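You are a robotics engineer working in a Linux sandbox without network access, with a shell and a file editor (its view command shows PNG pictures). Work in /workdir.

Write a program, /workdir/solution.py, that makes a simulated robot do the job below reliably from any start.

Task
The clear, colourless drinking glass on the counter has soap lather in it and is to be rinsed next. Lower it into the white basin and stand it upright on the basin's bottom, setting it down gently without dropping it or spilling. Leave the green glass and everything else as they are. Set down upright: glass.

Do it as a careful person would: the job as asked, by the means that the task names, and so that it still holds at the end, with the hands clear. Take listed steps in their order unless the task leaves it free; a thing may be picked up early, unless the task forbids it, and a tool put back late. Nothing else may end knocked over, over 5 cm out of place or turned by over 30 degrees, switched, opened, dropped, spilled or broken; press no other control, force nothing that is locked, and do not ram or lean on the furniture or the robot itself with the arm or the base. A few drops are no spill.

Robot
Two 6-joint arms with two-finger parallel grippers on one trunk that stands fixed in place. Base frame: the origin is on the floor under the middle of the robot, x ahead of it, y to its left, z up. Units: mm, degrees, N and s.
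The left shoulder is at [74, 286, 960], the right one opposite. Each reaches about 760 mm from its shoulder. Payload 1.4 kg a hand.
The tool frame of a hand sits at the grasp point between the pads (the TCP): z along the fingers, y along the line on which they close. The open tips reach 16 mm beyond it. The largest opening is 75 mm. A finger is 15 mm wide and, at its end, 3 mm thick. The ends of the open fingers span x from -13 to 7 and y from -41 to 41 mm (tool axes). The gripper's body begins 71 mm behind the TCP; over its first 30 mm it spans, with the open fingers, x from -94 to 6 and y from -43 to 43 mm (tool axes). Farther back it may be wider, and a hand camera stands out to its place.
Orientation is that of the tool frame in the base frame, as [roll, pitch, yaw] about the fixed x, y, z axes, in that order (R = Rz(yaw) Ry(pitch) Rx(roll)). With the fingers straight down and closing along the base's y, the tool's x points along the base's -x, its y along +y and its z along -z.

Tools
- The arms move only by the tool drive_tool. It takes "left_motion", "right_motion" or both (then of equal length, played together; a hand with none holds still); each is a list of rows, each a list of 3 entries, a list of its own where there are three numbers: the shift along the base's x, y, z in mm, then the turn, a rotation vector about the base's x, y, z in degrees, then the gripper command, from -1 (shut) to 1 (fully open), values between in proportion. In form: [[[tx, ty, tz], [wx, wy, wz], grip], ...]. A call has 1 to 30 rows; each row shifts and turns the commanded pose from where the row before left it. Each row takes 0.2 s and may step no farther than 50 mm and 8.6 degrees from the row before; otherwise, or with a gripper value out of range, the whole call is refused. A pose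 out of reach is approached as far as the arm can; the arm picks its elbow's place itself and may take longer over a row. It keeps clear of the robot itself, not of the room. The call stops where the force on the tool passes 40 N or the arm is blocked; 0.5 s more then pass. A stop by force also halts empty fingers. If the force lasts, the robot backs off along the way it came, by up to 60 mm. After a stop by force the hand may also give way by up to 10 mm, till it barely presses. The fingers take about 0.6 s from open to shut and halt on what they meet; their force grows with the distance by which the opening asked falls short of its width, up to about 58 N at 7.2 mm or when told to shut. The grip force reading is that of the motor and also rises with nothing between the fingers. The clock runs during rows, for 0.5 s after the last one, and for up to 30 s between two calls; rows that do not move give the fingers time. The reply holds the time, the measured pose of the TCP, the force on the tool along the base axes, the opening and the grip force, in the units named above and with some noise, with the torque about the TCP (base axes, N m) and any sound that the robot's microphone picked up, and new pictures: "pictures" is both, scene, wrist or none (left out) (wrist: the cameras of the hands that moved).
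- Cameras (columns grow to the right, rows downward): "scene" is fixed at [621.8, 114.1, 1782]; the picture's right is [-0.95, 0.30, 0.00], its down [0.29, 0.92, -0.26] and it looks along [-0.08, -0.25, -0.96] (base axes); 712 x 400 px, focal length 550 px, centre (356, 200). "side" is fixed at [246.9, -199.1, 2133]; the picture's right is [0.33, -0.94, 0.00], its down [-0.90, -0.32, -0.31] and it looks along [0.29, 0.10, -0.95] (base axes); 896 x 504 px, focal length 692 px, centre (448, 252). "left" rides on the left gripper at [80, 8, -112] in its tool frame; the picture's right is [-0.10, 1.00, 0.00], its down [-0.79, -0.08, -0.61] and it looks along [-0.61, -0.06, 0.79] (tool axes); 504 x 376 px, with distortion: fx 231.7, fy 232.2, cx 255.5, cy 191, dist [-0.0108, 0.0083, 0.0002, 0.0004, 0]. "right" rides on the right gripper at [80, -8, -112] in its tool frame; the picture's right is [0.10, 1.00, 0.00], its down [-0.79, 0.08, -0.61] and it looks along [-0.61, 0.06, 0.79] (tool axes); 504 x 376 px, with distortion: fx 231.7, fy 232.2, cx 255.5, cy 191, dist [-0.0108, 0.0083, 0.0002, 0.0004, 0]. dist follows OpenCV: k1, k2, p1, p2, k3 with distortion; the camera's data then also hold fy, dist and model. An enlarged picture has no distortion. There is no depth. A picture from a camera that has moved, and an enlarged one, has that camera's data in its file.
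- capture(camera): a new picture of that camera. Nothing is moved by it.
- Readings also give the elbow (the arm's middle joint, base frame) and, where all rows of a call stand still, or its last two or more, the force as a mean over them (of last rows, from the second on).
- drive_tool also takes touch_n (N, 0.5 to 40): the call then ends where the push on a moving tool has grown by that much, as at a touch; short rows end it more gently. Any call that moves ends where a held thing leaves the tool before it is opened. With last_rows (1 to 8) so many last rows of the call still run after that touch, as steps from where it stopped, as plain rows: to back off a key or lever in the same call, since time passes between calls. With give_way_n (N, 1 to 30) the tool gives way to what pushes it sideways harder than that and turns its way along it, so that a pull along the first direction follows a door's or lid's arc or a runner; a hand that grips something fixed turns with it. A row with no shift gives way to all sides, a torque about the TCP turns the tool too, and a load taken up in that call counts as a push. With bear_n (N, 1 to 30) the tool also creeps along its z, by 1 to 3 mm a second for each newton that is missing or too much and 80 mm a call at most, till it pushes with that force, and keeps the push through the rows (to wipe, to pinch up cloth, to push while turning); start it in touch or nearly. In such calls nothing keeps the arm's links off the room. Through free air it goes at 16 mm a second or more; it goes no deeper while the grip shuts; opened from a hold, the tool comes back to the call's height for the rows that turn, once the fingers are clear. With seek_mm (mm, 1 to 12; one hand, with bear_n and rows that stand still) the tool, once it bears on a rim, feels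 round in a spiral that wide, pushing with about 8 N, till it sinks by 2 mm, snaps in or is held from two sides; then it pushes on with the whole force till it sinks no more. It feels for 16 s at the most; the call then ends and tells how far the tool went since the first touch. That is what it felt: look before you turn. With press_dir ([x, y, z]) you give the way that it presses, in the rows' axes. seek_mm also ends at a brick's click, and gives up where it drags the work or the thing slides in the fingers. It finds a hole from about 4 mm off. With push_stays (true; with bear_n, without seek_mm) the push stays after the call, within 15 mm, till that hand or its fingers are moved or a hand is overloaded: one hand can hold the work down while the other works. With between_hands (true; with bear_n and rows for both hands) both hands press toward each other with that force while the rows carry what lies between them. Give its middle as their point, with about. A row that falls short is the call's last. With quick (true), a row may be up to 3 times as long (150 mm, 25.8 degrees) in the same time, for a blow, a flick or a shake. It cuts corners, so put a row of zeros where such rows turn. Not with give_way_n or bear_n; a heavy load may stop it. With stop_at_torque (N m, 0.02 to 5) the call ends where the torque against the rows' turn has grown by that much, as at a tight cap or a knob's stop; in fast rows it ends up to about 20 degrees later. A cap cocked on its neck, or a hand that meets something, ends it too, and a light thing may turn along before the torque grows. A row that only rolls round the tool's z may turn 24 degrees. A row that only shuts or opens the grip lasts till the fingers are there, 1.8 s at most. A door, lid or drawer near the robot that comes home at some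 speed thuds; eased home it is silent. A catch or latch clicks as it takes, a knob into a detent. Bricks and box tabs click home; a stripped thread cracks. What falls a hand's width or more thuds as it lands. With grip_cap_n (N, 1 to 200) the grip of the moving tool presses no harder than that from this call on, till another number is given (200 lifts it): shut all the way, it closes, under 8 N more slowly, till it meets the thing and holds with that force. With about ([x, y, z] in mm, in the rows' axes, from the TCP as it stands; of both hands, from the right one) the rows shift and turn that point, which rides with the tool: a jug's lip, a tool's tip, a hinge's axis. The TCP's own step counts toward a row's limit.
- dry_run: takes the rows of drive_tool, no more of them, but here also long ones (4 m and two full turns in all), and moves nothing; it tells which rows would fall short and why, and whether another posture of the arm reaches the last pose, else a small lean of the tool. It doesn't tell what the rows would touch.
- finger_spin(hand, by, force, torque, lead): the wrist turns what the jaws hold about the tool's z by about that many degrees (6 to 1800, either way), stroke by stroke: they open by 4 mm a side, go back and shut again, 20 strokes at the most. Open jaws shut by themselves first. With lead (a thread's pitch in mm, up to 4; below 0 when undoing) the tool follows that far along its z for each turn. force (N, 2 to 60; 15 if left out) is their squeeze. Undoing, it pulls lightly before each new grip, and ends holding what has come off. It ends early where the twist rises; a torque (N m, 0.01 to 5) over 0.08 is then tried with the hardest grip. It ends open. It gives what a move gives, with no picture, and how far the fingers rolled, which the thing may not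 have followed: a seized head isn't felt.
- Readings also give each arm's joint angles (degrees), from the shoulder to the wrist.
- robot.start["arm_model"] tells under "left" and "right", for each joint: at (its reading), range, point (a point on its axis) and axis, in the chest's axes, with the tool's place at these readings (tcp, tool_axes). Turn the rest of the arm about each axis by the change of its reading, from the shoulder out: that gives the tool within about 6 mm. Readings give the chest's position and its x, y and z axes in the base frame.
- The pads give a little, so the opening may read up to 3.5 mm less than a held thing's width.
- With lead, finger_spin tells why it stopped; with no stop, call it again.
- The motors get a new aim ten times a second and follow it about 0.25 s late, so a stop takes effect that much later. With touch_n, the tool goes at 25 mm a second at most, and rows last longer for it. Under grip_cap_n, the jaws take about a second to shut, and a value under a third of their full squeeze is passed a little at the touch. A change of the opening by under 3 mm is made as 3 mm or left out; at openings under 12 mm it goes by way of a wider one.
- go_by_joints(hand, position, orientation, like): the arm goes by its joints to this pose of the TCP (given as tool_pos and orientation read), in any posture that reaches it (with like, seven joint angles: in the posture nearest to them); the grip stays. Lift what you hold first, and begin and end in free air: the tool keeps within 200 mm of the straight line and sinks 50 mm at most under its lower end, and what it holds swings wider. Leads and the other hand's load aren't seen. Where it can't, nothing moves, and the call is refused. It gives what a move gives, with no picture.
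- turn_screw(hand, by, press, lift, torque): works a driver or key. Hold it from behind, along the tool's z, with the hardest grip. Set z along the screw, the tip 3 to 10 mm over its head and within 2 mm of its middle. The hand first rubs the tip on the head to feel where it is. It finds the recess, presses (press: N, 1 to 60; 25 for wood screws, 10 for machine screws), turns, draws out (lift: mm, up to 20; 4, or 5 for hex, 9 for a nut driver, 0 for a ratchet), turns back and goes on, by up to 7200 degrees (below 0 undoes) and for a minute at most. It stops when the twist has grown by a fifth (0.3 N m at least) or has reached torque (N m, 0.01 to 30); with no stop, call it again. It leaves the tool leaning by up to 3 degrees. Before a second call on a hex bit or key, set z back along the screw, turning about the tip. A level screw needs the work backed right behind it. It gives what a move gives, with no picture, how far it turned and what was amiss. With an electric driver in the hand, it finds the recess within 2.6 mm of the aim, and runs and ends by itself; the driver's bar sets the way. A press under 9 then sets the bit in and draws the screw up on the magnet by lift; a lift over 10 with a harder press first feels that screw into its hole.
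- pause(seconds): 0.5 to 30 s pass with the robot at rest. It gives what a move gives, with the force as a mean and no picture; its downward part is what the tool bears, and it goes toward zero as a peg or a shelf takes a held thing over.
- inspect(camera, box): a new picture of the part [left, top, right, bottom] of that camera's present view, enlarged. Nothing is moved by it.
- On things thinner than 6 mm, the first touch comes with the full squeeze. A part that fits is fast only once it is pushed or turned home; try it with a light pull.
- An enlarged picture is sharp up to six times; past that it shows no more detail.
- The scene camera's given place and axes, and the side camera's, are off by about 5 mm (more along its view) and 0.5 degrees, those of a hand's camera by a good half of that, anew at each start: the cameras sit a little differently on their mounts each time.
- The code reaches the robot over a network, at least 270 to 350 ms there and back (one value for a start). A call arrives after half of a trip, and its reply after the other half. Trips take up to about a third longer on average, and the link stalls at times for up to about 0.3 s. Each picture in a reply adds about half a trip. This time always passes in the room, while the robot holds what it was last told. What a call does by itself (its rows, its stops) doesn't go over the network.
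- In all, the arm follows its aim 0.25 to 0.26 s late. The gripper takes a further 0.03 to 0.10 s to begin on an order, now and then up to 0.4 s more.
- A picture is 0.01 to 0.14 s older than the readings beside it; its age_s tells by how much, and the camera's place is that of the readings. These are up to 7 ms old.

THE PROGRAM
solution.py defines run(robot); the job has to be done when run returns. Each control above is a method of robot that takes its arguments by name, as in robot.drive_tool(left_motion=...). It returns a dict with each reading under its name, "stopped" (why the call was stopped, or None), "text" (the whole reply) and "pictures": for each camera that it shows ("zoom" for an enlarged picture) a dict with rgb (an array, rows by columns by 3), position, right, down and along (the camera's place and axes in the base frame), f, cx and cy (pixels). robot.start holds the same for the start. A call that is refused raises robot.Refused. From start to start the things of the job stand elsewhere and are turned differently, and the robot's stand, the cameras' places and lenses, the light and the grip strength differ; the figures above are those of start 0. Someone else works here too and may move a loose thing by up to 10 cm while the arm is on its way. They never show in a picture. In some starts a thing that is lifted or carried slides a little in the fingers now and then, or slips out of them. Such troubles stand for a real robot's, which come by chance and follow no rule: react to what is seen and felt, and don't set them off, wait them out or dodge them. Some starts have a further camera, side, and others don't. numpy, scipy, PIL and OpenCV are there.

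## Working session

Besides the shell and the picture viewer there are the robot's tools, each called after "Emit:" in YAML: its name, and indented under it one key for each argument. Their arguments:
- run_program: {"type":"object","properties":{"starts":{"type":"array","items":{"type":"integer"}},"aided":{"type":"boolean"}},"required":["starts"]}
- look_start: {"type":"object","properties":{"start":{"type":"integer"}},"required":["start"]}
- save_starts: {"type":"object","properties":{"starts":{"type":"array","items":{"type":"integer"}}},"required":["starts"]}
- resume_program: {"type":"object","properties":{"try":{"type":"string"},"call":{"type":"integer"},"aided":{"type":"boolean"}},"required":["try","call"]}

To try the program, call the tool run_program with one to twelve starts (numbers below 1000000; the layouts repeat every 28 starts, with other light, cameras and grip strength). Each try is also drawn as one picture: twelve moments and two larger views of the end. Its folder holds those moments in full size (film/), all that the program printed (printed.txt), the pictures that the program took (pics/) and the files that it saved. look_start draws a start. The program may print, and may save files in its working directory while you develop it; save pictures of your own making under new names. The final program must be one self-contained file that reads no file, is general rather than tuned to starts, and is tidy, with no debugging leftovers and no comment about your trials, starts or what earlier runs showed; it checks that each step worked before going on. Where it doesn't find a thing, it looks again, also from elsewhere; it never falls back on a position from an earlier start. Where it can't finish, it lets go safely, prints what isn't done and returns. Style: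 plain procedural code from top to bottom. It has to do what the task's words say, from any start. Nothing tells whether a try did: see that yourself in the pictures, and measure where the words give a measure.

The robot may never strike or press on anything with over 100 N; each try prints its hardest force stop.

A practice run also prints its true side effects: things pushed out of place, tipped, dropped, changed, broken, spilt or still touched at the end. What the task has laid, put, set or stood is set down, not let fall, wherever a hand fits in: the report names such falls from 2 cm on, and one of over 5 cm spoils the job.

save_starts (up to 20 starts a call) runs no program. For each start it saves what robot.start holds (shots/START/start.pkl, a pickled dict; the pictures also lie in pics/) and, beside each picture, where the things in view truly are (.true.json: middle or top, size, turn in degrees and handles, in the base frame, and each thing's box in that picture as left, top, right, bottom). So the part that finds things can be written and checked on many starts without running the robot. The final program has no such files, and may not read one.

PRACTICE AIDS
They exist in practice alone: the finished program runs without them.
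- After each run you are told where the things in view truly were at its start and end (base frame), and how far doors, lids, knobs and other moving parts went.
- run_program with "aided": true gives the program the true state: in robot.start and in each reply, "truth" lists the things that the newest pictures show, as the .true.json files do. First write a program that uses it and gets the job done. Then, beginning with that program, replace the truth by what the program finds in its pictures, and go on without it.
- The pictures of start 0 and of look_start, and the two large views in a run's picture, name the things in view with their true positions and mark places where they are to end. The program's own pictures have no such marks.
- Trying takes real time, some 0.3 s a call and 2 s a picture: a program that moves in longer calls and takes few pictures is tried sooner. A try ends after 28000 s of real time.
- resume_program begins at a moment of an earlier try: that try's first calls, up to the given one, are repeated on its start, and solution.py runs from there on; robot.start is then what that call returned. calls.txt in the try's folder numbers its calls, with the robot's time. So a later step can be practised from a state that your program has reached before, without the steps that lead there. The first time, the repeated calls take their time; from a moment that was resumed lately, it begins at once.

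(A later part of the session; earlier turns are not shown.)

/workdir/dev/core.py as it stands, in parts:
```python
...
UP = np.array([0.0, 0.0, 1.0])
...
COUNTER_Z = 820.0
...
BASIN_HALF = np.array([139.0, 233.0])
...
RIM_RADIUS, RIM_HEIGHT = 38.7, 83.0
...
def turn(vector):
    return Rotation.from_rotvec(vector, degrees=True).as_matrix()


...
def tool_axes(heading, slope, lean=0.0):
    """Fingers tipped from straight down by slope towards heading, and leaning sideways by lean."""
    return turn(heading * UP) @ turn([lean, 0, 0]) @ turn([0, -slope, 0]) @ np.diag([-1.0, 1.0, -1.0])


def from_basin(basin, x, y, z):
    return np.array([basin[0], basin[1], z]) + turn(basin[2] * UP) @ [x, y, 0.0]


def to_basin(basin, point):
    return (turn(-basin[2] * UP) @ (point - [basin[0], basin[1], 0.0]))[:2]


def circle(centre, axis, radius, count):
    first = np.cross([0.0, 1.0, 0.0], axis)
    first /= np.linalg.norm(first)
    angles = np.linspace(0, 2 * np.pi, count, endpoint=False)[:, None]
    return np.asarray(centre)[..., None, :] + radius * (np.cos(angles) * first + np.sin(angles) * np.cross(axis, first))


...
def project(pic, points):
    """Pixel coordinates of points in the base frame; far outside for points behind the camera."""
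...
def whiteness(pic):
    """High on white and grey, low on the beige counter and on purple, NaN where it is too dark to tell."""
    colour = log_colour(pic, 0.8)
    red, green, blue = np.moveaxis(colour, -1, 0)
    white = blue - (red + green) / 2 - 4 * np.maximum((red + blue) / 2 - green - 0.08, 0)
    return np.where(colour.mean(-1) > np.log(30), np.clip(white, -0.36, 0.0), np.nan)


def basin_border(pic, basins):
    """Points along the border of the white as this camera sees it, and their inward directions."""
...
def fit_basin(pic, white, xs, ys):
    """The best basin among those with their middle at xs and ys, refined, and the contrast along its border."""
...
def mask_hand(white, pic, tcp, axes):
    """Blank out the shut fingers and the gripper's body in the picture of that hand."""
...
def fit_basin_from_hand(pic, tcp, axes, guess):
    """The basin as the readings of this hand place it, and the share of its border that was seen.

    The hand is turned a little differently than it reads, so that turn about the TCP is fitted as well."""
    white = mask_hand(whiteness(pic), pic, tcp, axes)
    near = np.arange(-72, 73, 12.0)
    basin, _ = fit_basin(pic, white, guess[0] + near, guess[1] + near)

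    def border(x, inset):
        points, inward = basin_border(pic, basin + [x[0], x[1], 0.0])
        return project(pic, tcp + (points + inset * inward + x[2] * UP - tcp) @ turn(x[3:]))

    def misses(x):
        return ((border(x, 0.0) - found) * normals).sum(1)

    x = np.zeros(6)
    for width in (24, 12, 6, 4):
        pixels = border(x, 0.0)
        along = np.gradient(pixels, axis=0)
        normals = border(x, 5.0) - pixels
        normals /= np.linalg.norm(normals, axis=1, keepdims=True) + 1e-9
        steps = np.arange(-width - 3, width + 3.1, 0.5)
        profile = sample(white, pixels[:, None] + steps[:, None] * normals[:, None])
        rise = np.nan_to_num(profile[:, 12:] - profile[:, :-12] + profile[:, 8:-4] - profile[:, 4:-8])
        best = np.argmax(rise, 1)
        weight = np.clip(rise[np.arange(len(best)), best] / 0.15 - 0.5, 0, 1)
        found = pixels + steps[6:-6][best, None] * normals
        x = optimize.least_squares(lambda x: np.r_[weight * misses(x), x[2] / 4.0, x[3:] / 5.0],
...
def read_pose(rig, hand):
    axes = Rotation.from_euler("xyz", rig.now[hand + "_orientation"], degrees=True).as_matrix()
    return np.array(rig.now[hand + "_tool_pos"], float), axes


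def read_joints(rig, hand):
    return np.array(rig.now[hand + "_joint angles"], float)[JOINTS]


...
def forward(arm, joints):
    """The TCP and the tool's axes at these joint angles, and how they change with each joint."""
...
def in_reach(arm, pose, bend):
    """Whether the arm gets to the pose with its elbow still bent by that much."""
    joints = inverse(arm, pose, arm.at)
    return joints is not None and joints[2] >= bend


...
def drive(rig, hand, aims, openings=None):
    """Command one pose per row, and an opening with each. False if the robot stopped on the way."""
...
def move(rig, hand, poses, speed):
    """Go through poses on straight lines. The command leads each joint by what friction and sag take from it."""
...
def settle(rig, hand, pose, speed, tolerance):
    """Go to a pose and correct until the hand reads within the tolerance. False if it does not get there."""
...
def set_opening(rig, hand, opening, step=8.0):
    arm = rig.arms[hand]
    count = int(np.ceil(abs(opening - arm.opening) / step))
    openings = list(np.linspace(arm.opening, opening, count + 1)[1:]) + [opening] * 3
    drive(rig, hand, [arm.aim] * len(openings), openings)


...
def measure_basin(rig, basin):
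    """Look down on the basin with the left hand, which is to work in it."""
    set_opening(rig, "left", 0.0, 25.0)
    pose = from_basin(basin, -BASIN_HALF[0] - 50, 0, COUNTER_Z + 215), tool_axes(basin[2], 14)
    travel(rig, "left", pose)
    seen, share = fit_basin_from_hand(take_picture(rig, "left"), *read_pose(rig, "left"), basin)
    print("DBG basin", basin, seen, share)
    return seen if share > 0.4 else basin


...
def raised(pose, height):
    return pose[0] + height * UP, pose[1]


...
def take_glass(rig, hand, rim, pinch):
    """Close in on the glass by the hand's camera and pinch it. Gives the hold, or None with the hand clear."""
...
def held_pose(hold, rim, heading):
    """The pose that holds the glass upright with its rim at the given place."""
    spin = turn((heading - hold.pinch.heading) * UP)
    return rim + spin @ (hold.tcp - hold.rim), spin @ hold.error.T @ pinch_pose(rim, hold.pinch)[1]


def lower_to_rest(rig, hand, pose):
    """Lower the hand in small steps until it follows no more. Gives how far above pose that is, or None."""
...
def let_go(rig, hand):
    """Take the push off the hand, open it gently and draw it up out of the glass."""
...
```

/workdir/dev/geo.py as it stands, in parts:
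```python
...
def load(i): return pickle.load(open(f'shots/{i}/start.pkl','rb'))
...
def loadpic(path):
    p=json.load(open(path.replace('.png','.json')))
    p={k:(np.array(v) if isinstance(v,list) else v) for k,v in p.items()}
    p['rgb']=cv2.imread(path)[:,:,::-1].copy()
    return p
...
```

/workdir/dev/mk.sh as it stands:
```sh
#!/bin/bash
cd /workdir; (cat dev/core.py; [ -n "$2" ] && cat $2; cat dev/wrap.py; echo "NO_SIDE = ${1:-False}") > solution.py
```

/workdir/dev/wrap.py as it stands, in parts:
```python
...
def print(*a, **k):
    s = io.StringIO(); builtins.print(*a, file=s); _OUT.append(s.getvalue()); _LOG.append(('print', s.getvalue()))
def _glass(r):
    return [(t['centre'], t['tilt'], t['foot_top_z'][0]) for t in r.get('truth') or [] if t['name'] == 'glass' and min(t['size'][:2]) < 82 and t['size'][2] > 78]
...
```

```bash
cd /workdir && python3 - <<'EOF'
s=open('dev/core.py').read()
s=s.replace('''    pose = from_basin(basin, -BASIN_HALF[0] - 50, 0, COUNTER_Z + 215), tool_axes(basin[2], 14)
    travel''','''    for back in range(60, 240, 15):
        pose = from_basin(basin, -BASIN_HALF[0] - back, 0, COUNTER_Z + 180), tool_axes(basin[2], 20)
        if in_reach(rig.arms["left"], pose, 55):
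            break
    travel''')
s=s.replace("        along = np.gradient(pixels, axis=0)\n","")
open('dev/core.py','w').write(s)
EOF
dev/mk.sh
```

```text
(no output)
```

Emit:
run_program:
  starts: [0]
  aided: true

```text
start 0: the program ran to its end; ended at 156 s after 78 calls; force stops 0; side effects: none; picture: runs/009_start0/film.png
truly, at the start (base frame, mm): glass middle [706.0, -319.0, 862.0], turned 35.0 degrees; basin middle [667.0, 103.0, 719.0], turned -90.0 degrees; microfibre cloth middle [534.0, -227.0, 827.0], its own corners [[467.0, -148.0, 821.0], [465.0, -161.0, 823.0], [461.0, -159.0, 827.0], [472.0, -151.0, 831.0]], 27% lying open; notice card middle [477.0, -420.0, 820.0], turned -90.0 degrees; glass middle [686.0, -191.0, 857.0], turned -80.0 degrees
truly, at the end (base frame, mm): glass middle [672.0, 123.0, 718.0], turned 48.0 degrees; basin middle [667.0, 103.0, 719.0], turned -90.0 degrees; notice card middle [477.0, -420.0, 820.0], turned -90.0 degrees; microfibre cloth middle [534.0, -227.0, 827.0], its own corners [[467.0, -148.0, 821.0], [465.0, -161.0, 823.0], [461.0, -159.0, 827.0], [472.0, -151.0, 831.0]], 27% lying open
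truly, parts that move: drain stopper turns from 0 (shut) to 90 (open) degrees: 90 at the start, 90 to 90 on the way, 90 at the end; tap lever turns from 0 (shut) to 25 (open) degrees: -0 at the start, -0 to -0 on the way, -0 at the end; temperature lever turns from -45 (shut) to 45 (open) degrees: -3 at the start, -3 to -3 on the way, -3 at the end; foam soap pump slides from 0 (shut) to 15 (open) mm: -0 at the start, -0 to -0 on the way, -0 at the end; socket lid turns from 0 (shut) to 100 (open) degrees: -0 at the start, -0 to -0 on the way, -0 at the end; left cupboard door turns from 0 (shut) to 90 (open) degrees: 0 at the start, 0 to 0 on the way, 0 at the end
```

```bash
cd /workdir && d=$(ls -d runs/* | tail -1); cut -c1-230 $d/trace.txt | sed 's/namespace//; s/array//g'
```

```text
1 inspect scene [([706.0, -319.0, 862.0], 0, 820.0)]
DBG seed scene [ 707.5 -315.   903. ] False (centre=([ 709.2, -316.3,  903.6]), axis=([-0.,  0.,  1.]), cover=0.9999992251396179) 0.0
2 inspect scene [([706.0, -319.0, 862.0], 0, 820.0)]
DBG seed scene [ 687.5 -182.5  903. ] True (centre=([ 690.4, -186.1,  898.4]), axis=([-0.,  0.,  1.]), cover=0.9998957514762878) 0.4351851851851852
3 t9 l set_opening<measure_basin<run 6 [270.1  45.8 991.5] Fz 0.6 w 0.0 el 79.5 [([706.0, -319.0, 862.0], 0, 820.0)]   
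4 t11 l move<travel<measure_basin 7 [454.7  98.8 998.6] Fz -5.8 w 0.0 el 59.1 [([706.0, -319.0, 862.0], 0, 820.0)]   
5 capture left [([706.0, -319.0, 862.0], 0, 820.0)]
DBG basin fit [667.   74.   -5.6] [-6.5 -3.3 -1.2 -0.2  1.5 -1.1]
DBG basin [665.   99.    0.3] [660.5  70.7   0.3] 0.694915235042572
DBG plan (np.float64(-3.314446540755519), ([670.2, 125.7, 765. ]), (heading=np.float64(-64.7), slope=42, side=-1), np.float64(30.285553459244483), ([ 13.3,  70.3,  51.5,  25.9,  61.1, -44.8]))
6 t16 l move<travel<step_aside 10 [265.1 300.2 999.3] Fz 0.6 w 0.0 el 104.7 [([706.0, -319.0, 862.0], 0, 820.0)]   
DBG left pinch None
DBG pinch (heading=np.float64(13.559244336329858), slope=48, side=1)
7 t18 r set_opening<take_glass<relay 5 [ 296.3 -151.9  990.7] Fz -0.6 w 44.0 el 91.5 [([706.0, -319.0, 862.0], 0, 820.0)]   
8 t22 r move<travel<take_glass 14 [ 641.8 -332.9  991.8] Fz -2.2 w 44.0 el 36.1 [([706.0, -319.0, 862.0], 0, 820.0)]   
9 capture right [([706.0, -319.0, 862.0], 0, 820.0)]
DBG see right want [ 709.2 -316.3  903.6] got [ 706.7 -321.5  899.8] tilt [-2.3  0.9] cover 0.800248920917511 0.0
10 t26 r move<settle<take_glass 7 [ 698.8 -285.8  929.1] Fz 0.3 w 44.0 el 49.9 [([706.0, -319.0, 862.0], 0, 820.0)]   
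11 t27 r move<settle<take_glass 2 [ 700.2 -286.   931.4] Fz -1.1 w 44.0 el 49.8 [([706.0, -319.0, 862.0], 0, 820.0)]   
12 t29 r move<settle<take_glass 2 [ 701.9 -286.7  941.4] Fz -2.9 w 44.0 el 49.2 [([706.0, -319.0, 862.0], 0, 820.0)]   
13 t30 r move<settle<take_glass 2 [ 699.8 -285.8  937.7] Fz 0.3 w 44.0 el 49.5 [([706.0, -319.0, 862.0], 0, 820.0)]   
14 t31 r move<settle<take_glass 2 [ 699.9 -287.2  932. ] Fz 1.6 w 44.0 el 49.9 [([706.0, -319.0, 862.0], 0, 820.0)]   
15 capture right [([706.0, -319.0, 862.0], 0, 820.0)]
DBG see right want [ 706.7 -321.5  899.8] got [ 700.8 -322.3  908.3] tilt [-1.  -0.9] cover 0.6841315031051636 0.046296296296296294
16 t34 r move<settle<take_glass 2 [ 692.1 -286.   934.4] Fz -1.8 w 44.0 el 52.1 [([706.0, -319.0, 862.0], 0, 820.0)]   
17 t35 r move<settle<take_glass 2 [ 697.2 -287.   949.5] Fz -1.9 w 44.0 el 51.4 [([706.0, -319.0, 862.0], 0, 820.0)]   
18 t36 r move<settle<take_glass 2 [ 694.2 -287.3  946.4] Fz -0.3 w 44.0 el 51.3 [([706.0, -319.0, 862.0], 0, 820.0)]   
19 t38 r move<settle<take_glass 2 [ 692.9 -286.2  940.2] Fz 1.0 w 44.0 el 52.5 [([706.0, -319.0, 862.0], 0, 820.0)]   
20 t39 r move<settle<take_glass 2 [ 696.1 -287.7  944.2] Fz -0.2 w 44.0 el 50.7 [([706.0, -319.0, 862.0], 0, 820.0)]   
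21 capture right [([706.0, -319.0, 862.0], 0, 820.0)]
DBG see right want [ 700.8 -322.3  908.3] got [ 707.4 -325.1  905.5] tilt [-1.9 -0.1] cover 0.8022969365119934 0.0
22 t42 r move<settle<take_glass 2 [ 701.8 -289.9  942.8] Fz -1.2 w 44.0 el 47.6 [([706.0, -319.0, 862.0], 0, 820.0)]   
23 capture right [([706.0, -319.0, 862.0], 0, 820.0)]
DBG see right want [ 707.4 -325.1  905.5] got [ 708.1 -326.1  905.1] tilt [-2.3 -0.1] cover 0.8297796249389648 0.0
24 t46 r move<settle<take_glass 4 [ 700.6 -290.4  920.2] Fz 1.2 w 44.0 el 52.0 [([706.0, -319.0, 862.0], 0, 820.0)]   
25 t47 r move<settle<take_glass 2 [ 703.2 -291.2  927. ] Fz -1.9 w 44.0 el 49.9 [([706.0, -319.0, 862.0], 0, 820.0)]   
26 t48 r move<settle<take_glass 2 [ 701.5 -291.   922. ] Fz -0.3 w 44.0 el 51.3 [([706.0, -319.0, 862.0], 0, 820.0)]   
27 t50 r move<settle<take_glass 6 [ 698.3 -290.8  895.5] Fz 1.9 w 44.0 el 58.3 [([706.0, -319.0, 862.0], 0, 820.0)]   
28 t52 r move<settle<take_glass 2 [ 700.7 -292.1  897.4] Fz -0.9 w 44.0 el 56.7 [([706.0, -319.0, 862.0], 0, 820.0)]   
29 t55 r set_opening<take_glass<relay 9 [ 701.7 -292.5  899.2] Fz 1.6 w 5.7 el 56.1 [([707.0, -323.0, 863.0], 1, 819.0)]   
DBG route [([ 688.1, -326.2,  905.1]), ([ 458.7, -173.4,  905.1]), ([457.5,  69.6, 905.1])] 40.0
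30 t56 r move<settle<relay 5 [ 695.4 -291.   926.2] Fz -3.3 w 5.7 el 48.2 [([699.0, -320.0, 887.0], 4, 842.0)]   
31 t58 r move<settle<relay 3 [ 700.  -293.7  934.1] Fz -1.2 w 5.7 el 47.9 [([704.0, -323.0, 895.0], 2, 851.0)]   
32 t60 r move<relay<run 5 [ 688.1 -291.5  928.4] Fz -2.2 w 5.7 el 53.0 [([683.0, -325.0, 890.0], 3, 846.0)]   
33 t64 r move<relay<run 16 [ 449.7 -140.7  942.9] Fz -2.2 w 5.7 el 122.9 [([457.0, -173.0, 906.0], 3, 861.0)]   
34 t68 r move<relay<run 13 [433.9  97.2 937.8] Fz -1.9 w 5.7 el 89.5 [([454.0, 72.0, 899.0], 2, 855.0)]   
35 t69 r move<settle<relay 3 [435.   94.9 918.1] Fz 0.9 w 5.7 el 91.6 [([454.0, 69.0, 880.0], 2, 836.0)]   
36 t70 r lower_to_rest<relay<run 3 [434.8  94.1 913. ] Fz -0.4 w 5.7 el 92.4 [([454.0, 69.0, 875.0], 2, 831.0)]   
37 t72 r lower_to_rest<relay<run 3 [435.5  95.3 909.4] Fz 0.2 w 5.7 el 92.6 [([455.0, 70.0, 871.0], 2, 827.0)]   
38 t73 r lower_to_rest<relay<run 3 [435.5  95.5 904.8] Fz 0.6 w 5.7 el 93.0 [([455.0, 70.0, 867.0], 2, 823.0)]   
39 t75 r lower_to_rest<relay<run 3 [436.4  96.8 901.1] Fz 2.3 w 5.5 el 93.6 [([456.0, 71.0, 863.0], 2, 819.0)]   
40 t76 r lower_to_rest<relay<run 3 [438.5  98.3 900.9] Fz 2.7 w 5.5 el 94.2 [([459.0, 73.0, 863.0], 2, 819.0)]   
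41 t78 r lower_to_rest<relay<run 3 [439.9  98.6 900.7] Fz 3.2 w 5.5 el 94.6 [([460.0, 74.0, 863.0], 2, 819.0)]   
42 t79 r lower_to_rest<relay<run 3 [441.8  99.9 900.5] Fz 4.6 w 5.5 el 95.1 [([463.0, 75.0, 863.0], 3, 819.0)]   
DBG rest 1.2999999999999545
43 t80 r let_go<relay<run 2 [441.7  99.8 901.1] Fz 0.4 w 5.5 el 95.0 [([463.0, 75.0, 863.0], 3, 819.0)]   
44 t84 r set_opening<let_go<relay 12 [442.7 100.  902.4] Fz 0.1 w 44.0 el 94.7 [([463.0, 77.0, 862.0], 0, 820.0)]   
45 t87 r move<settle<let_go 8 [442.8 100.  953.6] Fz -2.1 w 44.0 el 88.3 [([463.0, 77.0, 862.0], 0, 820.0)]   
46 t92 r move<travel<step_aside 20 [ 272.1 -300.7  999.4] Fz -0.8 w 44.0 el 103.2 [([463.0, 77.0, 862.0], 0, 820.0)]   
DBG left pinch (heading=np.float64(-49.7), slope=42, side=-1)
47 t94 l set_opening<take_glass<put_in_basin 5 [263.5 300.5 999. ] Fz -0.5 w 44.0 el 105.0 [([463.0, 77.0, 862.0], 0, 820.0)]   
48 t98 l move<travel<take_glass 17 [431.9  96.2 996.1] Fz -2.0 w 44.0 el 90.4 [([463.0, 77.0, 862.0], 0, 820.0)]   
49 capture left [([463.0, 77.0, 862.0], 0, 820.0)]
DBG see left want [457.5  69.6 905.1] got [458.8  69.5 907.9] tilt [-4.1  0.4] cover 0.9995911717414856 0.0
50 t102 l move<settle<take_glass 6 [430.4  49.5 941.2] Fz 2.2 w 44.0 el 111.3 [([463.0, 77.0, 862.0], 0, 820.0)]   
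51 t104 l move<settle<take_glass 2 [433.3  46.8 943.1] Fz -0.3 w 44.0 el 110.6 [([463.0, 77.0, 862.0], 0, 820.0)]   
52 capture left [([463.0, 77.0, 862.0], 0, 820.0)]
DBG see left want [458.8  69.5 907.9] got [462.5  69.3 909.9] tilt [-4.6 -0. ] cover 0.8097637891769409 0.0
53 t107 l move<settle<take_glass 3 [434.5  45.  925.9] Fz 1.2 w 44.0 el 112.4 [([463.0, 77.0, 862.0], 0, 820.0)]   
54 t108 l move<settle<take_glass 2 [436.6  44.  928.8] Fz -1.5 w 44.0 el 111.9 [([463.0, 77.0, 862.0], 0, 820.0)]   
55 t111 l move<settle<take_glass 6 [437.   46.2 899. ] Fz 1.9 w 44.0 el 115.6 [([463.0, 77.0, 862.0], 0, 820.0)]   
56 t114 l set_opening<take_glass<put_in_basin 9 [438.8  47.5 899.5] Fz 3.5 w 5.9 el 115.7 [([463.0, 75.0, 863.0], 1, 820.0)]   
57 t115 l move<settle<put_in_basin 4 [433.8  47.8 921.4] Fz -3.7 w 5.7 el 112.7 [([456.0, 74.0, 882.0], 2, 839.0)]   
58 t119 l move<put_in_basin<run 14 [639.3 112.4 871.1] Fz -2.7 w 5.7 el 49.8 [([664.0, 128.0, 831.0], 3, 786.0)]   
59 t121 l move<put_in_basin<run 5 [638.2 112.1 813.6] Fz -0.5 w 5.7 el 56.0 [([663.0, 128.0, 773.0], 4, 728.0)]   
60 t122 l move<settle<put_in_basin 4 [640.9 110.7 783.5] Fz 0.5 w 5.7 el 58.3 [([666.0, 126.0, 743.0], 3, 699.0)]   
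61 t124 l lower_to_rest<put_in_basin<run 3 [641.1 110.5 778.3] Fz -0.1 w 5.7 el 58.3 [([666.0, 126.0, 738.0], 3, 694.0)]   
62 t125 l lower_to_rest<put_in_basin<run 3 [639.8 111.2 772.4] Fz 1.1 w 5.7 el 59.1 [([665.0, 127.0, 732.0], 3, 688.0)]   
63 t127 l lower_to_rest<put_in_basin<run 3 [640.3 110.4 769.4] Fz 0.2 w 5.7 el 59.2 [([666.0, 127.0, 729.0], 3, 685.0)]   
64 t128 l lower_to_rest<put_in_basin<run 3 [639.7 110.9 763.9] Fz -0.1 w 5.7 el 59.6 [([665.0, 127.0, 724.0], 3, 679.0)]   
65 t130 l lower_to_rest<put_in_basin<run 3 [640.2 110.7 760.4] Fz 1.1 w 5.7 el 59.6 [([666.0, 127.0, 720.0], 3, 676.0)]   
66 t131 l lower_to_rest<put_in_basin<run 3 [642.  110.3 760.2] Fz 2.2 w 5.7 el 59.8 [([668.0, 126.0, 721.0], 3, 676.0)]   
67 t132 l lower_to_rest<put_in_basin<run 3 [643.8 110.1 759.9] Fz 4.5 w 5.7 el 59.9 [([670.0, 126.0, 721.0], 3, 676.0)]   
68 t134 l lower_to_rest<put_in_basin<run 3 [644.4 109.6 759.2] Fz 5.1 w 5.7 el 60.0 [([671.0, 125.0, 721.0], 3, 676.0)]   
69 t135 l lower_to_rest<put_in_basin<run 3 [648.1 108.5 759.4] Fz 5.1 w 5.7 el 59.4 [([675.0, 124.0, 721.0], 3, 676.0)]   
DBG rest -2.1000000000000227
70 capture left [([675.0, 124.0, 721.0], 3, 676.0)]
71 t137 l let_go<put_in_basin<run 2 [647.5 106.4 760.7] Fz 0.3 w 5.7 el 59.2 [([675.0, 124.0, 721.0], 3, 676.0)]   
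72 t141 l set_opening<let_go<put_in_basin 12 [648.  105.6 761.3] Fz 0.6 w 44.2 el 59.2 [([672.0, 123.0, 718.0], 7, 670.0)]   
73 t143 l move<settle<let_go 8 [650.8 108.5 808.8] Fz -2.1 w 44.2 el 57.1 [([672.0, 123.0, 718.0], 7, 670.0)]   
74 t145 l move<put_in_basin<run 4 [643.  111.7 838.3] Fz -2.5 w 44.2 el 55.6 [([672.0, 123.0, 718.0], 7, 670.0)]   
75 capture left [([672.0, 123.0, 718.0], 7, 670.0)]
DBG see left want [670.2 125.7 771.9] got [659.2 120.1 764.8] tilt [-12.4  -0.4] cover 0.9975813627243042 0.0
76 t149 l move<put_in_basin<run 6 [641.4 109.9 889.7] Fz -0.8 w 44.2 el 48.2 [([672.0, 123.0, 718.0], 7, 670.0)]   
77 capture left [([672.0, 123.0, 718.0], 7, 670.0)]
DBG see left want [670.2 125.7 771.9] got [684.6  93.4 758.7] tilt [-3.7 -4.9] cover 0.532983660697937 0.0
78 t156 l move<travel<step_aside 26 [268.2 298.9 999.8] Fz -0.6 w 44.2 el 104.0 [([672.0, 123.0, 718.0], 7, 670.0)]   
```

View /workdir/runs/009_start0/film.png

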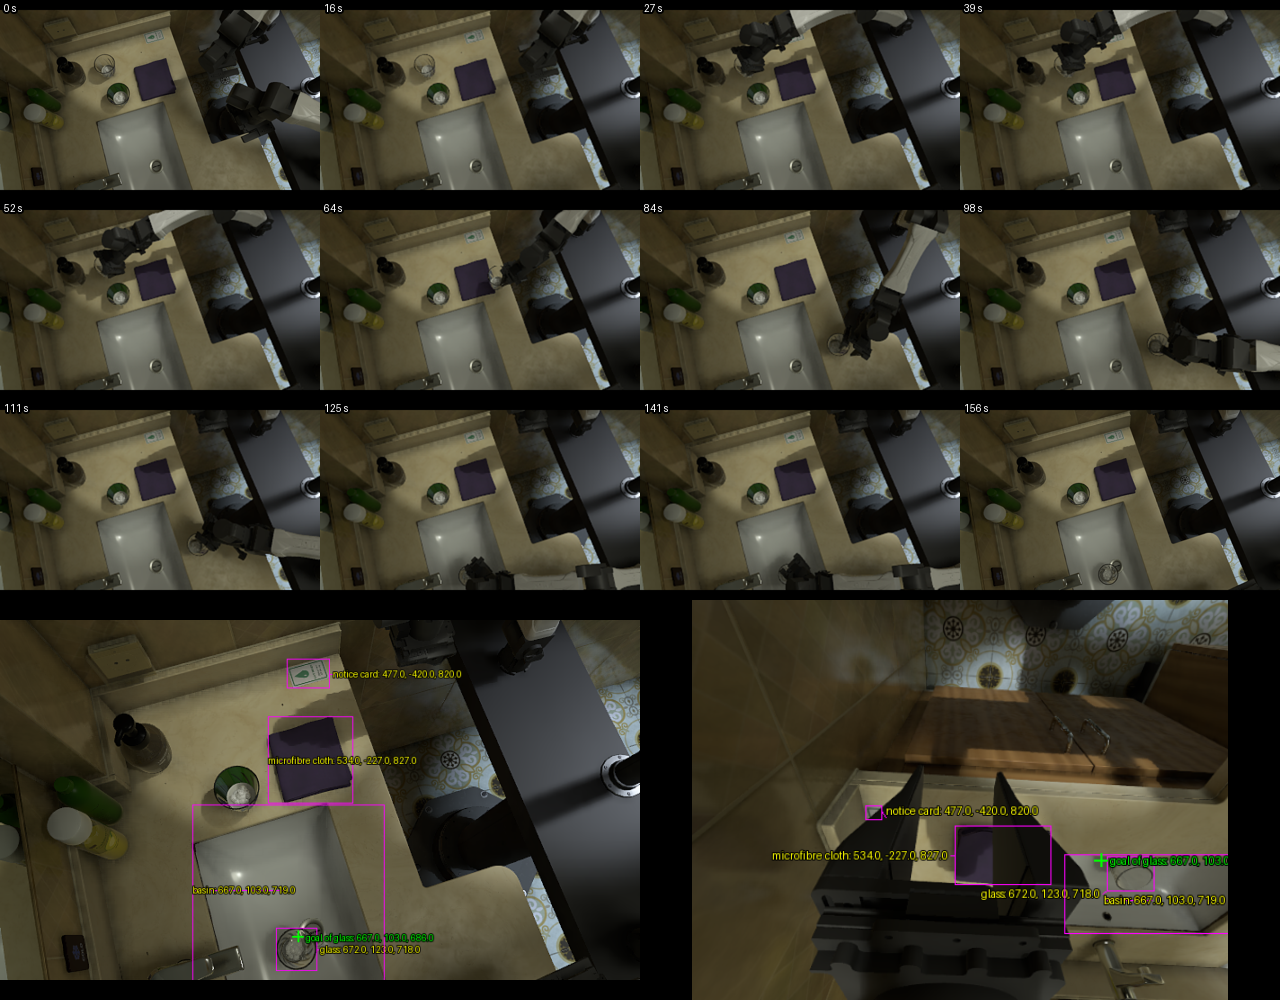

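```bash
cd /workdir && ls runs/009_start0/pics | head -40; cat > dev/t.py <<'EOF'
import sys; sys.path.insert(0,'dev')
import core as c, geo, numpy as np, pickle, cv2
from types import SimpleNamespace as S
np.set_printoptions(precision=1,suppress=True)
import glob
f=sorted(glob.glob('runs/009_start0/pics/*_left.png'))[1]
print(f)
pic=geo.loadpic(f)
L=[l for l in pickle.load(open('runs/009_start0/log.pkl','rb')) if l[0]!='print']
rig=S(now=L[3][2]); tcp,axes=c.read_pose(rig,'left')
w=c.mask_hand(c.whiteness(pic),pic,tcp,axes)
im=cv2.resize(pic['rgb'][:,:,::-1],None,fx=2,fy=2)
wi=cv2.resize(cv2.cvtColor(np.nan_to_num((w+0.36)/0.36*255,nan=128).astype(np.uint8),cv2.COLOR_GRAY2BGR),None,fx=2,fy=2)
for b,col in (([667,103,0.],(0,255,0)),([667,74,-5.6],(0,0,255))):
    for p in c.project(pic,c.basin_border(pic,np.array(b))[0]):
        cv2.circle(im,tuple(int(2*v+1) for v in p),1,col,-1)
cv2.imwrite('dev/m.png',np.hstack([im,wi]))
EOF
python3 dev/t.py
```

```text
000_left.json
000_left.png
000_right.json
000_right.png
000_scene.json
000_scene.png
000_side.json
000_side.png
001_zoom.json
001_zoom.png
002_zoom.json
002_zoom.png
006_left.json
006_left.png
012_right.json
012_right.png
019_right.json
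019_right.png
027_right.json
027_right.png
029_right.json
029_right.png
064_left.json
064_left.png
068_left.json
068_left.png
090_left.json
090_left.png
096_left.json
096_left.png
099_left.json
099_left.png
runs/009_start0/pics/006_left.png
```

View /workdir/dev/m.png

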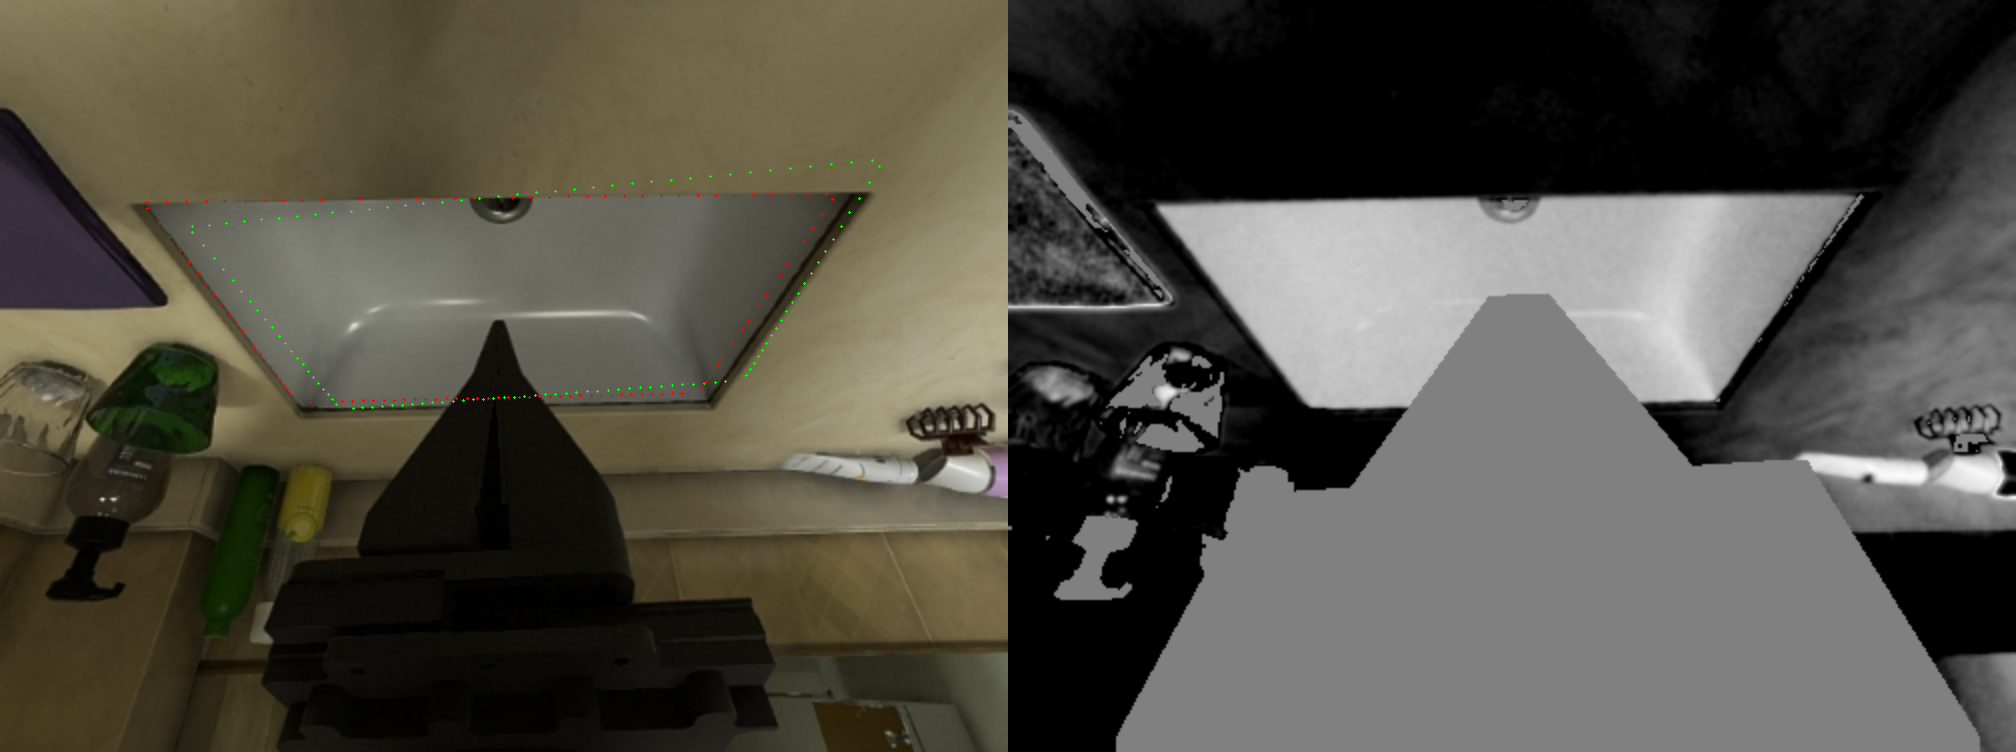

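```bash
cd /workdir && python3 - <<'EOF'
s=open('dev/core.py').read()
s=s.replace('''    basin, _ = fit_basin(pic, white, guess[0] + near, guess[1] + near)

    def border(x, inset):
        points, inward = basin_border(pic, basin + [x[0], x[1], 0.0])
''','''    basin, _ = fit_basin(pic, white, guess[0] + near, guess[1] + near)
    swing = (guess[2] - basin[2]) * UP
    basin = np.r_[(tcp + turn(swing) @ (basin * [1, 1, 0] - tcp))[:2], guess[2]]

    def border(x, inset):
        points, inward = basin_border(pic, basin + [x[0], x[1], 0.0])
''')
s=s.replace('''    x = np.zeros(6)
    for width in (24, 12, 6, 4):''','''    x = np.r_[0.0, 0.0, 0.0, swing]
    for width in (24, 16, 12, 6, 4):''')
open('dev/core.py','w').write(s)
EOF
cat > dev/x1.py <<'EOF'

def put_in_basin(rig, rim, pinch, goal, final, basin):
    arm = rig.arms["left"]
    hold = take_glass(rig, "left", rim, pinch)
    settle(rig, "left", held_pose(hold, hold.rim + 25 * UP, pinch.heading), 50, 6.0)
    goal = goal + (hold.rim[2] - COUNTER_Z - RIM_HEIGHT) * UP
    x, y = to_basin(basin, goal)
    move(rig, "left", [held_pose(hold, from_basin(basin, -BASIN_HALF[0] + 70, y, hold.rim[2] + 25), final.heading),
                       held_pose(hold, from_basin(basin, x, y, hold.rim[2] - 20), final.heading)], 100)
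    for x, y, h in ((10,55,-62),(-10,68,-62),(-30,75,-68),(-45,72,-75),(0,85,-55),(30,50,-55),(35,20,-55),(38,0,-55),(10,-55,-65),(-20,-72,-70)):
        g = from_basin(basin, x, y, goal[2])
        pose = held_pose(hold, g, h)
        move(rig, "left", [raised(pose, 45)], 80)
        settle(rig, "left", raised(pose, 18), 50, 6.0)
        r = lower_to_rest(rig, "left", pose)
        a = _glass(rig.now)
        drive(rig, "left", [forward(arm, read_joints(rig, "left") + hold.sag)[:2]] * 2)
        set_opening(rig, "left", 24, 5.0)
        t = [t for t in rig.now["truth"] if t["name"] == "glass" and min(t['size'][:2]) < 82][0]
        print("DBG floor", x, y, r, a, t)
        set_opening(rig, "left", 0, 5.0)
        move(rig, "left", [raised(pose, 45)], 80)
    lower_to_rest(rig, "left", pose)
    let_go(rig, "left")
    return goal
EOF
dev/mk.sh False dev/x1.py
```

```text
(no output)
```

Emit:
run_program:
  starts: [3]
  aided: true

```text
start 3: the program ran to its end; ended at 371 s after 205 calls; force stops 0; side effects: none; picture: runs/010_start3/film.png
truly, at the start (base frame, mm): glass middle [690.0, -335.0, 862.0], turned 129.0 degrees; basin middle [667.0, 103.0, 719.0], turned -90.0 degrees; microfibre cloth middle [534.0, -227.0, 827.0], its own corners [[467.0, -148.0, 821.0], [465.0, -161.0, 823.0], [461.0, -159.0, 827.0], [472.0, -151.0, 831.0]], 27% lying open; notice card middle [477.0, -420.0, 820.0], turned -90.0 degrees; glass middle [686.0, -175.0, 857.0], turned -80.0 degrees
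truly, at the end (base frame, mm): glass middle [647.0, 132.0, 717.0], turned 154.0 degrees; basin middle [667.0, 103.0, 719.0], turned -90.0 degrees; glass middle [686.0, -175.0, 857.0], turned -80.0 degrees; drain stopper middle [628.0, 102.0, 669.0], turned to 90.0 degrees (shut 0.0, open 90.0); microfibre cloth middle [534.0, -227.0, 827.0], its own corners [[467.0, -148.0, 821.0], [465.0, -161.0, 823.0], [461.0, -159.0, 827.0], [472.0, -151.0, 831.0]], 27% lying open; tap lever middle [859.0, 106.0, 970.0], turned to -0.0 degrees (shut 0.0, open 25.0); temperature lever middle [872.0, 106.0, 953.0], turned to -3.0 degrees (shut -45.0, open 45.0); notice card middle [477.0, -420.0, 820.0], turned -90.0 degrees; lemon mouthwash bottle middle [949.0, -152.0, 914.0], turned -118.0 degrees; foam soap bottle middle [837.0, -312.0, 884.0], turned -134.0 degrees; mouthwash cap middle [949.0, -152.0, 1009.0], turned -118.0 degrees; aloe shower gel bottle middle [944.0, -220.0, 918.0], turned -178.0 degrees; foam soap pump middle [839.0, -308.0, 980.0], slid to -0.0 (shut 0.0, open 15.0); shower gel cap middle [944.0, -220.0, 1014.0], turned -178.0 degrees
truly, parts that move: drain stopper turns from 0 (shut) to 90 (open) degrees: 90 at the start, 90 to 90 on the way, 90 at the end; tap lever turns from 0 (shut) to 25 (open) degrees: -0 at the start, -0 to -0 on the way, -0 at the end; temperature lever turns from -45 (shut) to 45 (open) degrees: -3 at the start, -3 to -3 on the way, -3 at the end; foam soap pump slides from 0 (shut) to 15 (open) mm: -0 at the start, -0 to -0 on the way, -0 at the end; socket lid turns from 0 (shut) to 100 (open) degrees: -0 at the start, -0 to -0 on the way, -0 at the end; right cupboard door turns from 0 (shut) to 90 (open) degrees: 0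 at the start, 0 to 0 on the way, 0 at the end
```

```bash
cd /workdir && d=$(ls -d runs/* | tail -1); grep DBG $d/trace.txt | cut -c1-300  | sed 's/namespace//; s/array//g'; ls $d $d/film
```

```text
DBG seed side [ 687.5 -335.   903. ] False (centre=([ 688.7, -334.9,  899.3]), axis=([-0., -0.,  1.]), cover=1.0) 0.0
DBG seed scene [ 692.5 -150.   903. ] True (centre=([ 693.9, -161.9,  898.8]), axis=([ 0., -0.,  1.]), cover=0.6819731593132019) 0.9259259259259259
DBG basin fit [674.3  86.5   0. ] [-17.7   0.5   2.6  -1.4   3.9  -0.1]
DBG basin [664. 104.   0.] [656.6  87.    0. ] 0.6214872002601624
DBG plan (np.float64(-3.3144465407554904), ([666.6, 142. , 765. ]), (heading=np.float64(-65.0), slope=42, side=-1), np.float64(30.28555345924451), ([ 11.6,  68.3,  55.4,  24.9,  60.1, -46.7]))
DBG left pinch None
DBG pinch (heading=np.float64(-3.178288812416582), slope=45, side=1)
DBG see right want [ 688.7 -334.9  899.3] got [ 680.7 -336.8  904.5] tilt [-1.6 -0.2] cover 0.8503543734550476 0.0
DBG see right want [ 680.7 -336.8  904.5] got [ 682.8 -335.5  905. ] tilt [ 1.4 -0.4] cover 0.6839670538902283 0.0
DBG route [([ 682.8, -335.5,  905. ]), ([ 453.6, -156. ,  905. ]), ([453.6,  87. , 905. ])] 40.0
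DBG rest -0.2999999999999545
DBG left pinch (heading=np.float64(-50.0), slope=42, side=-1)
DBG see left want [453.6  87.  905. ] got [457.3  92.1 907.5] tilt [-2.7  0.8] cover 0.9957143068313599 0.0
DBG see left want [457.3  92.1 907.5] got [455.9  91.1 910.4] tilt [-3.6  2.4] cover 0.8102742433547974 0.0
DBG floor 10 55 15.5 [([672.0, 142.0, 740.0], 4, 695.0)] {'name': 'glass', 'centre': [661.0, 141.0, 720.0], 'size': [80.0, 78.0, 84.0], 'yaw': 157.0, 'tilt': 1, 'foot_top_z': [676.0, 763.0]}
DBG floor -10 68 15.899999999999977 [([658.0, 154.0, 721.0], 6, 674.0)] {'name': 'glass', 'centre': [652.0, 153.0, 718.0], 'size': [80.0, 78.0, 84.0], 'yaw': 149.0, 'tilt': 5, 'foot_top_z': [672.0, 764.0]}
DBG floor -30 75 None [([652.0, 153.0, 718.0], 5, 672.0)] {'name': 'glass', 'centre': [657.0, 153.0, 718.0], 'size': [80.0, 78.0, 84.0], 'yaw': 150.0, 'tilt': 4, 'foot_top_z': [674.0, 763.0]}
DBG floor -45 72 None [([657.0, 152.0, 718.0], 5, 673.0)] {'name': 'glass', 'centre': [657.0, 152.0, 718.0], 'size': [80.0, 78.0, 84.0], 'yaw': 150.0, 'tilt': 5, 'foot_top_z': [673.0, 764.0]}
DBG floor 0 85 -16.299999999999955 [([653.0, 153.0, 720.0], 8, 671.0)] {'name': 'glass', 'centre': [650.0, 152.0, 721.0], 'size': [80.0, 78.0, 84.0], 'yaw': 145.0, 'tilt': 11, 'foot_top_z': [669.0, 773.0]}
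DBG floor 30 50 None [([651.0, 139.0, 717.0], 6, 670.0)] {'name': 'glass', 'centre': [650.0, 133.0, 717.0], 'size': [80.0, 78.0, 84.0], 'yaw': 151.0, 'tilt': 4, 'foot_top_z': [672.0, 763.0]}
DBG floor 35 20 1.2000000000000455 [([652.0, 129.0, 719.0], 7, 670.0)] {'name': 'glass', 'centre': [649.0, 131.0, 717.0], 'size': [80.0, 78.0, 84.0], 'yaw': 154.0, 'tilt': 5, 'foot_top_z': [671.0, 763.0]}
DBG floor 38 0 None [([648.0, 131.0, 717.0], 4, 671.0)] {'name': 'glass', 'centre': [648.0, 132.0, 717.0], 'size': [80.0, 78.0, 84.0], 'yaw': 155.0, 'tilt': 4, 'foot_top_z': [671.0, 763.0]}
DBG floor 10 -55 None [([647.0, 132.0, 717.0], 5, 671.0)] {'name': 'glass', 'centre': [647.0, 132.0, 717.0], 'size': [80.0, 78.0, 84.0], 'yaw': 154.0, 'tilt': 5, 'foot_top_z': [671.0, 763.0]}
DBG floor -20 -72 None [([647.0, 132.0, 717.0], 5, 671.0)] {'name': 'glass', 'centre': [647.0, 132.0, 717.0], 'size': [80.0, 78.0, 84.0], 'yaw': 154.0, 'tilt': 5, 'foot_top_z': [671.0, 763.0]}
runs/010_start3:
calls.txt
film
film.png
log.pkl
pics
printed.txt
solution.py
trace.txt

runs/010_start3/film:
00_0s.png
01_22s.png
02_41s.png
03_65s.png
04_92s.png
05_113s.png
06_144s.png
07_170s.png
08_213s.png
09_264s.png
10_311s.png
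11_371s.png
```

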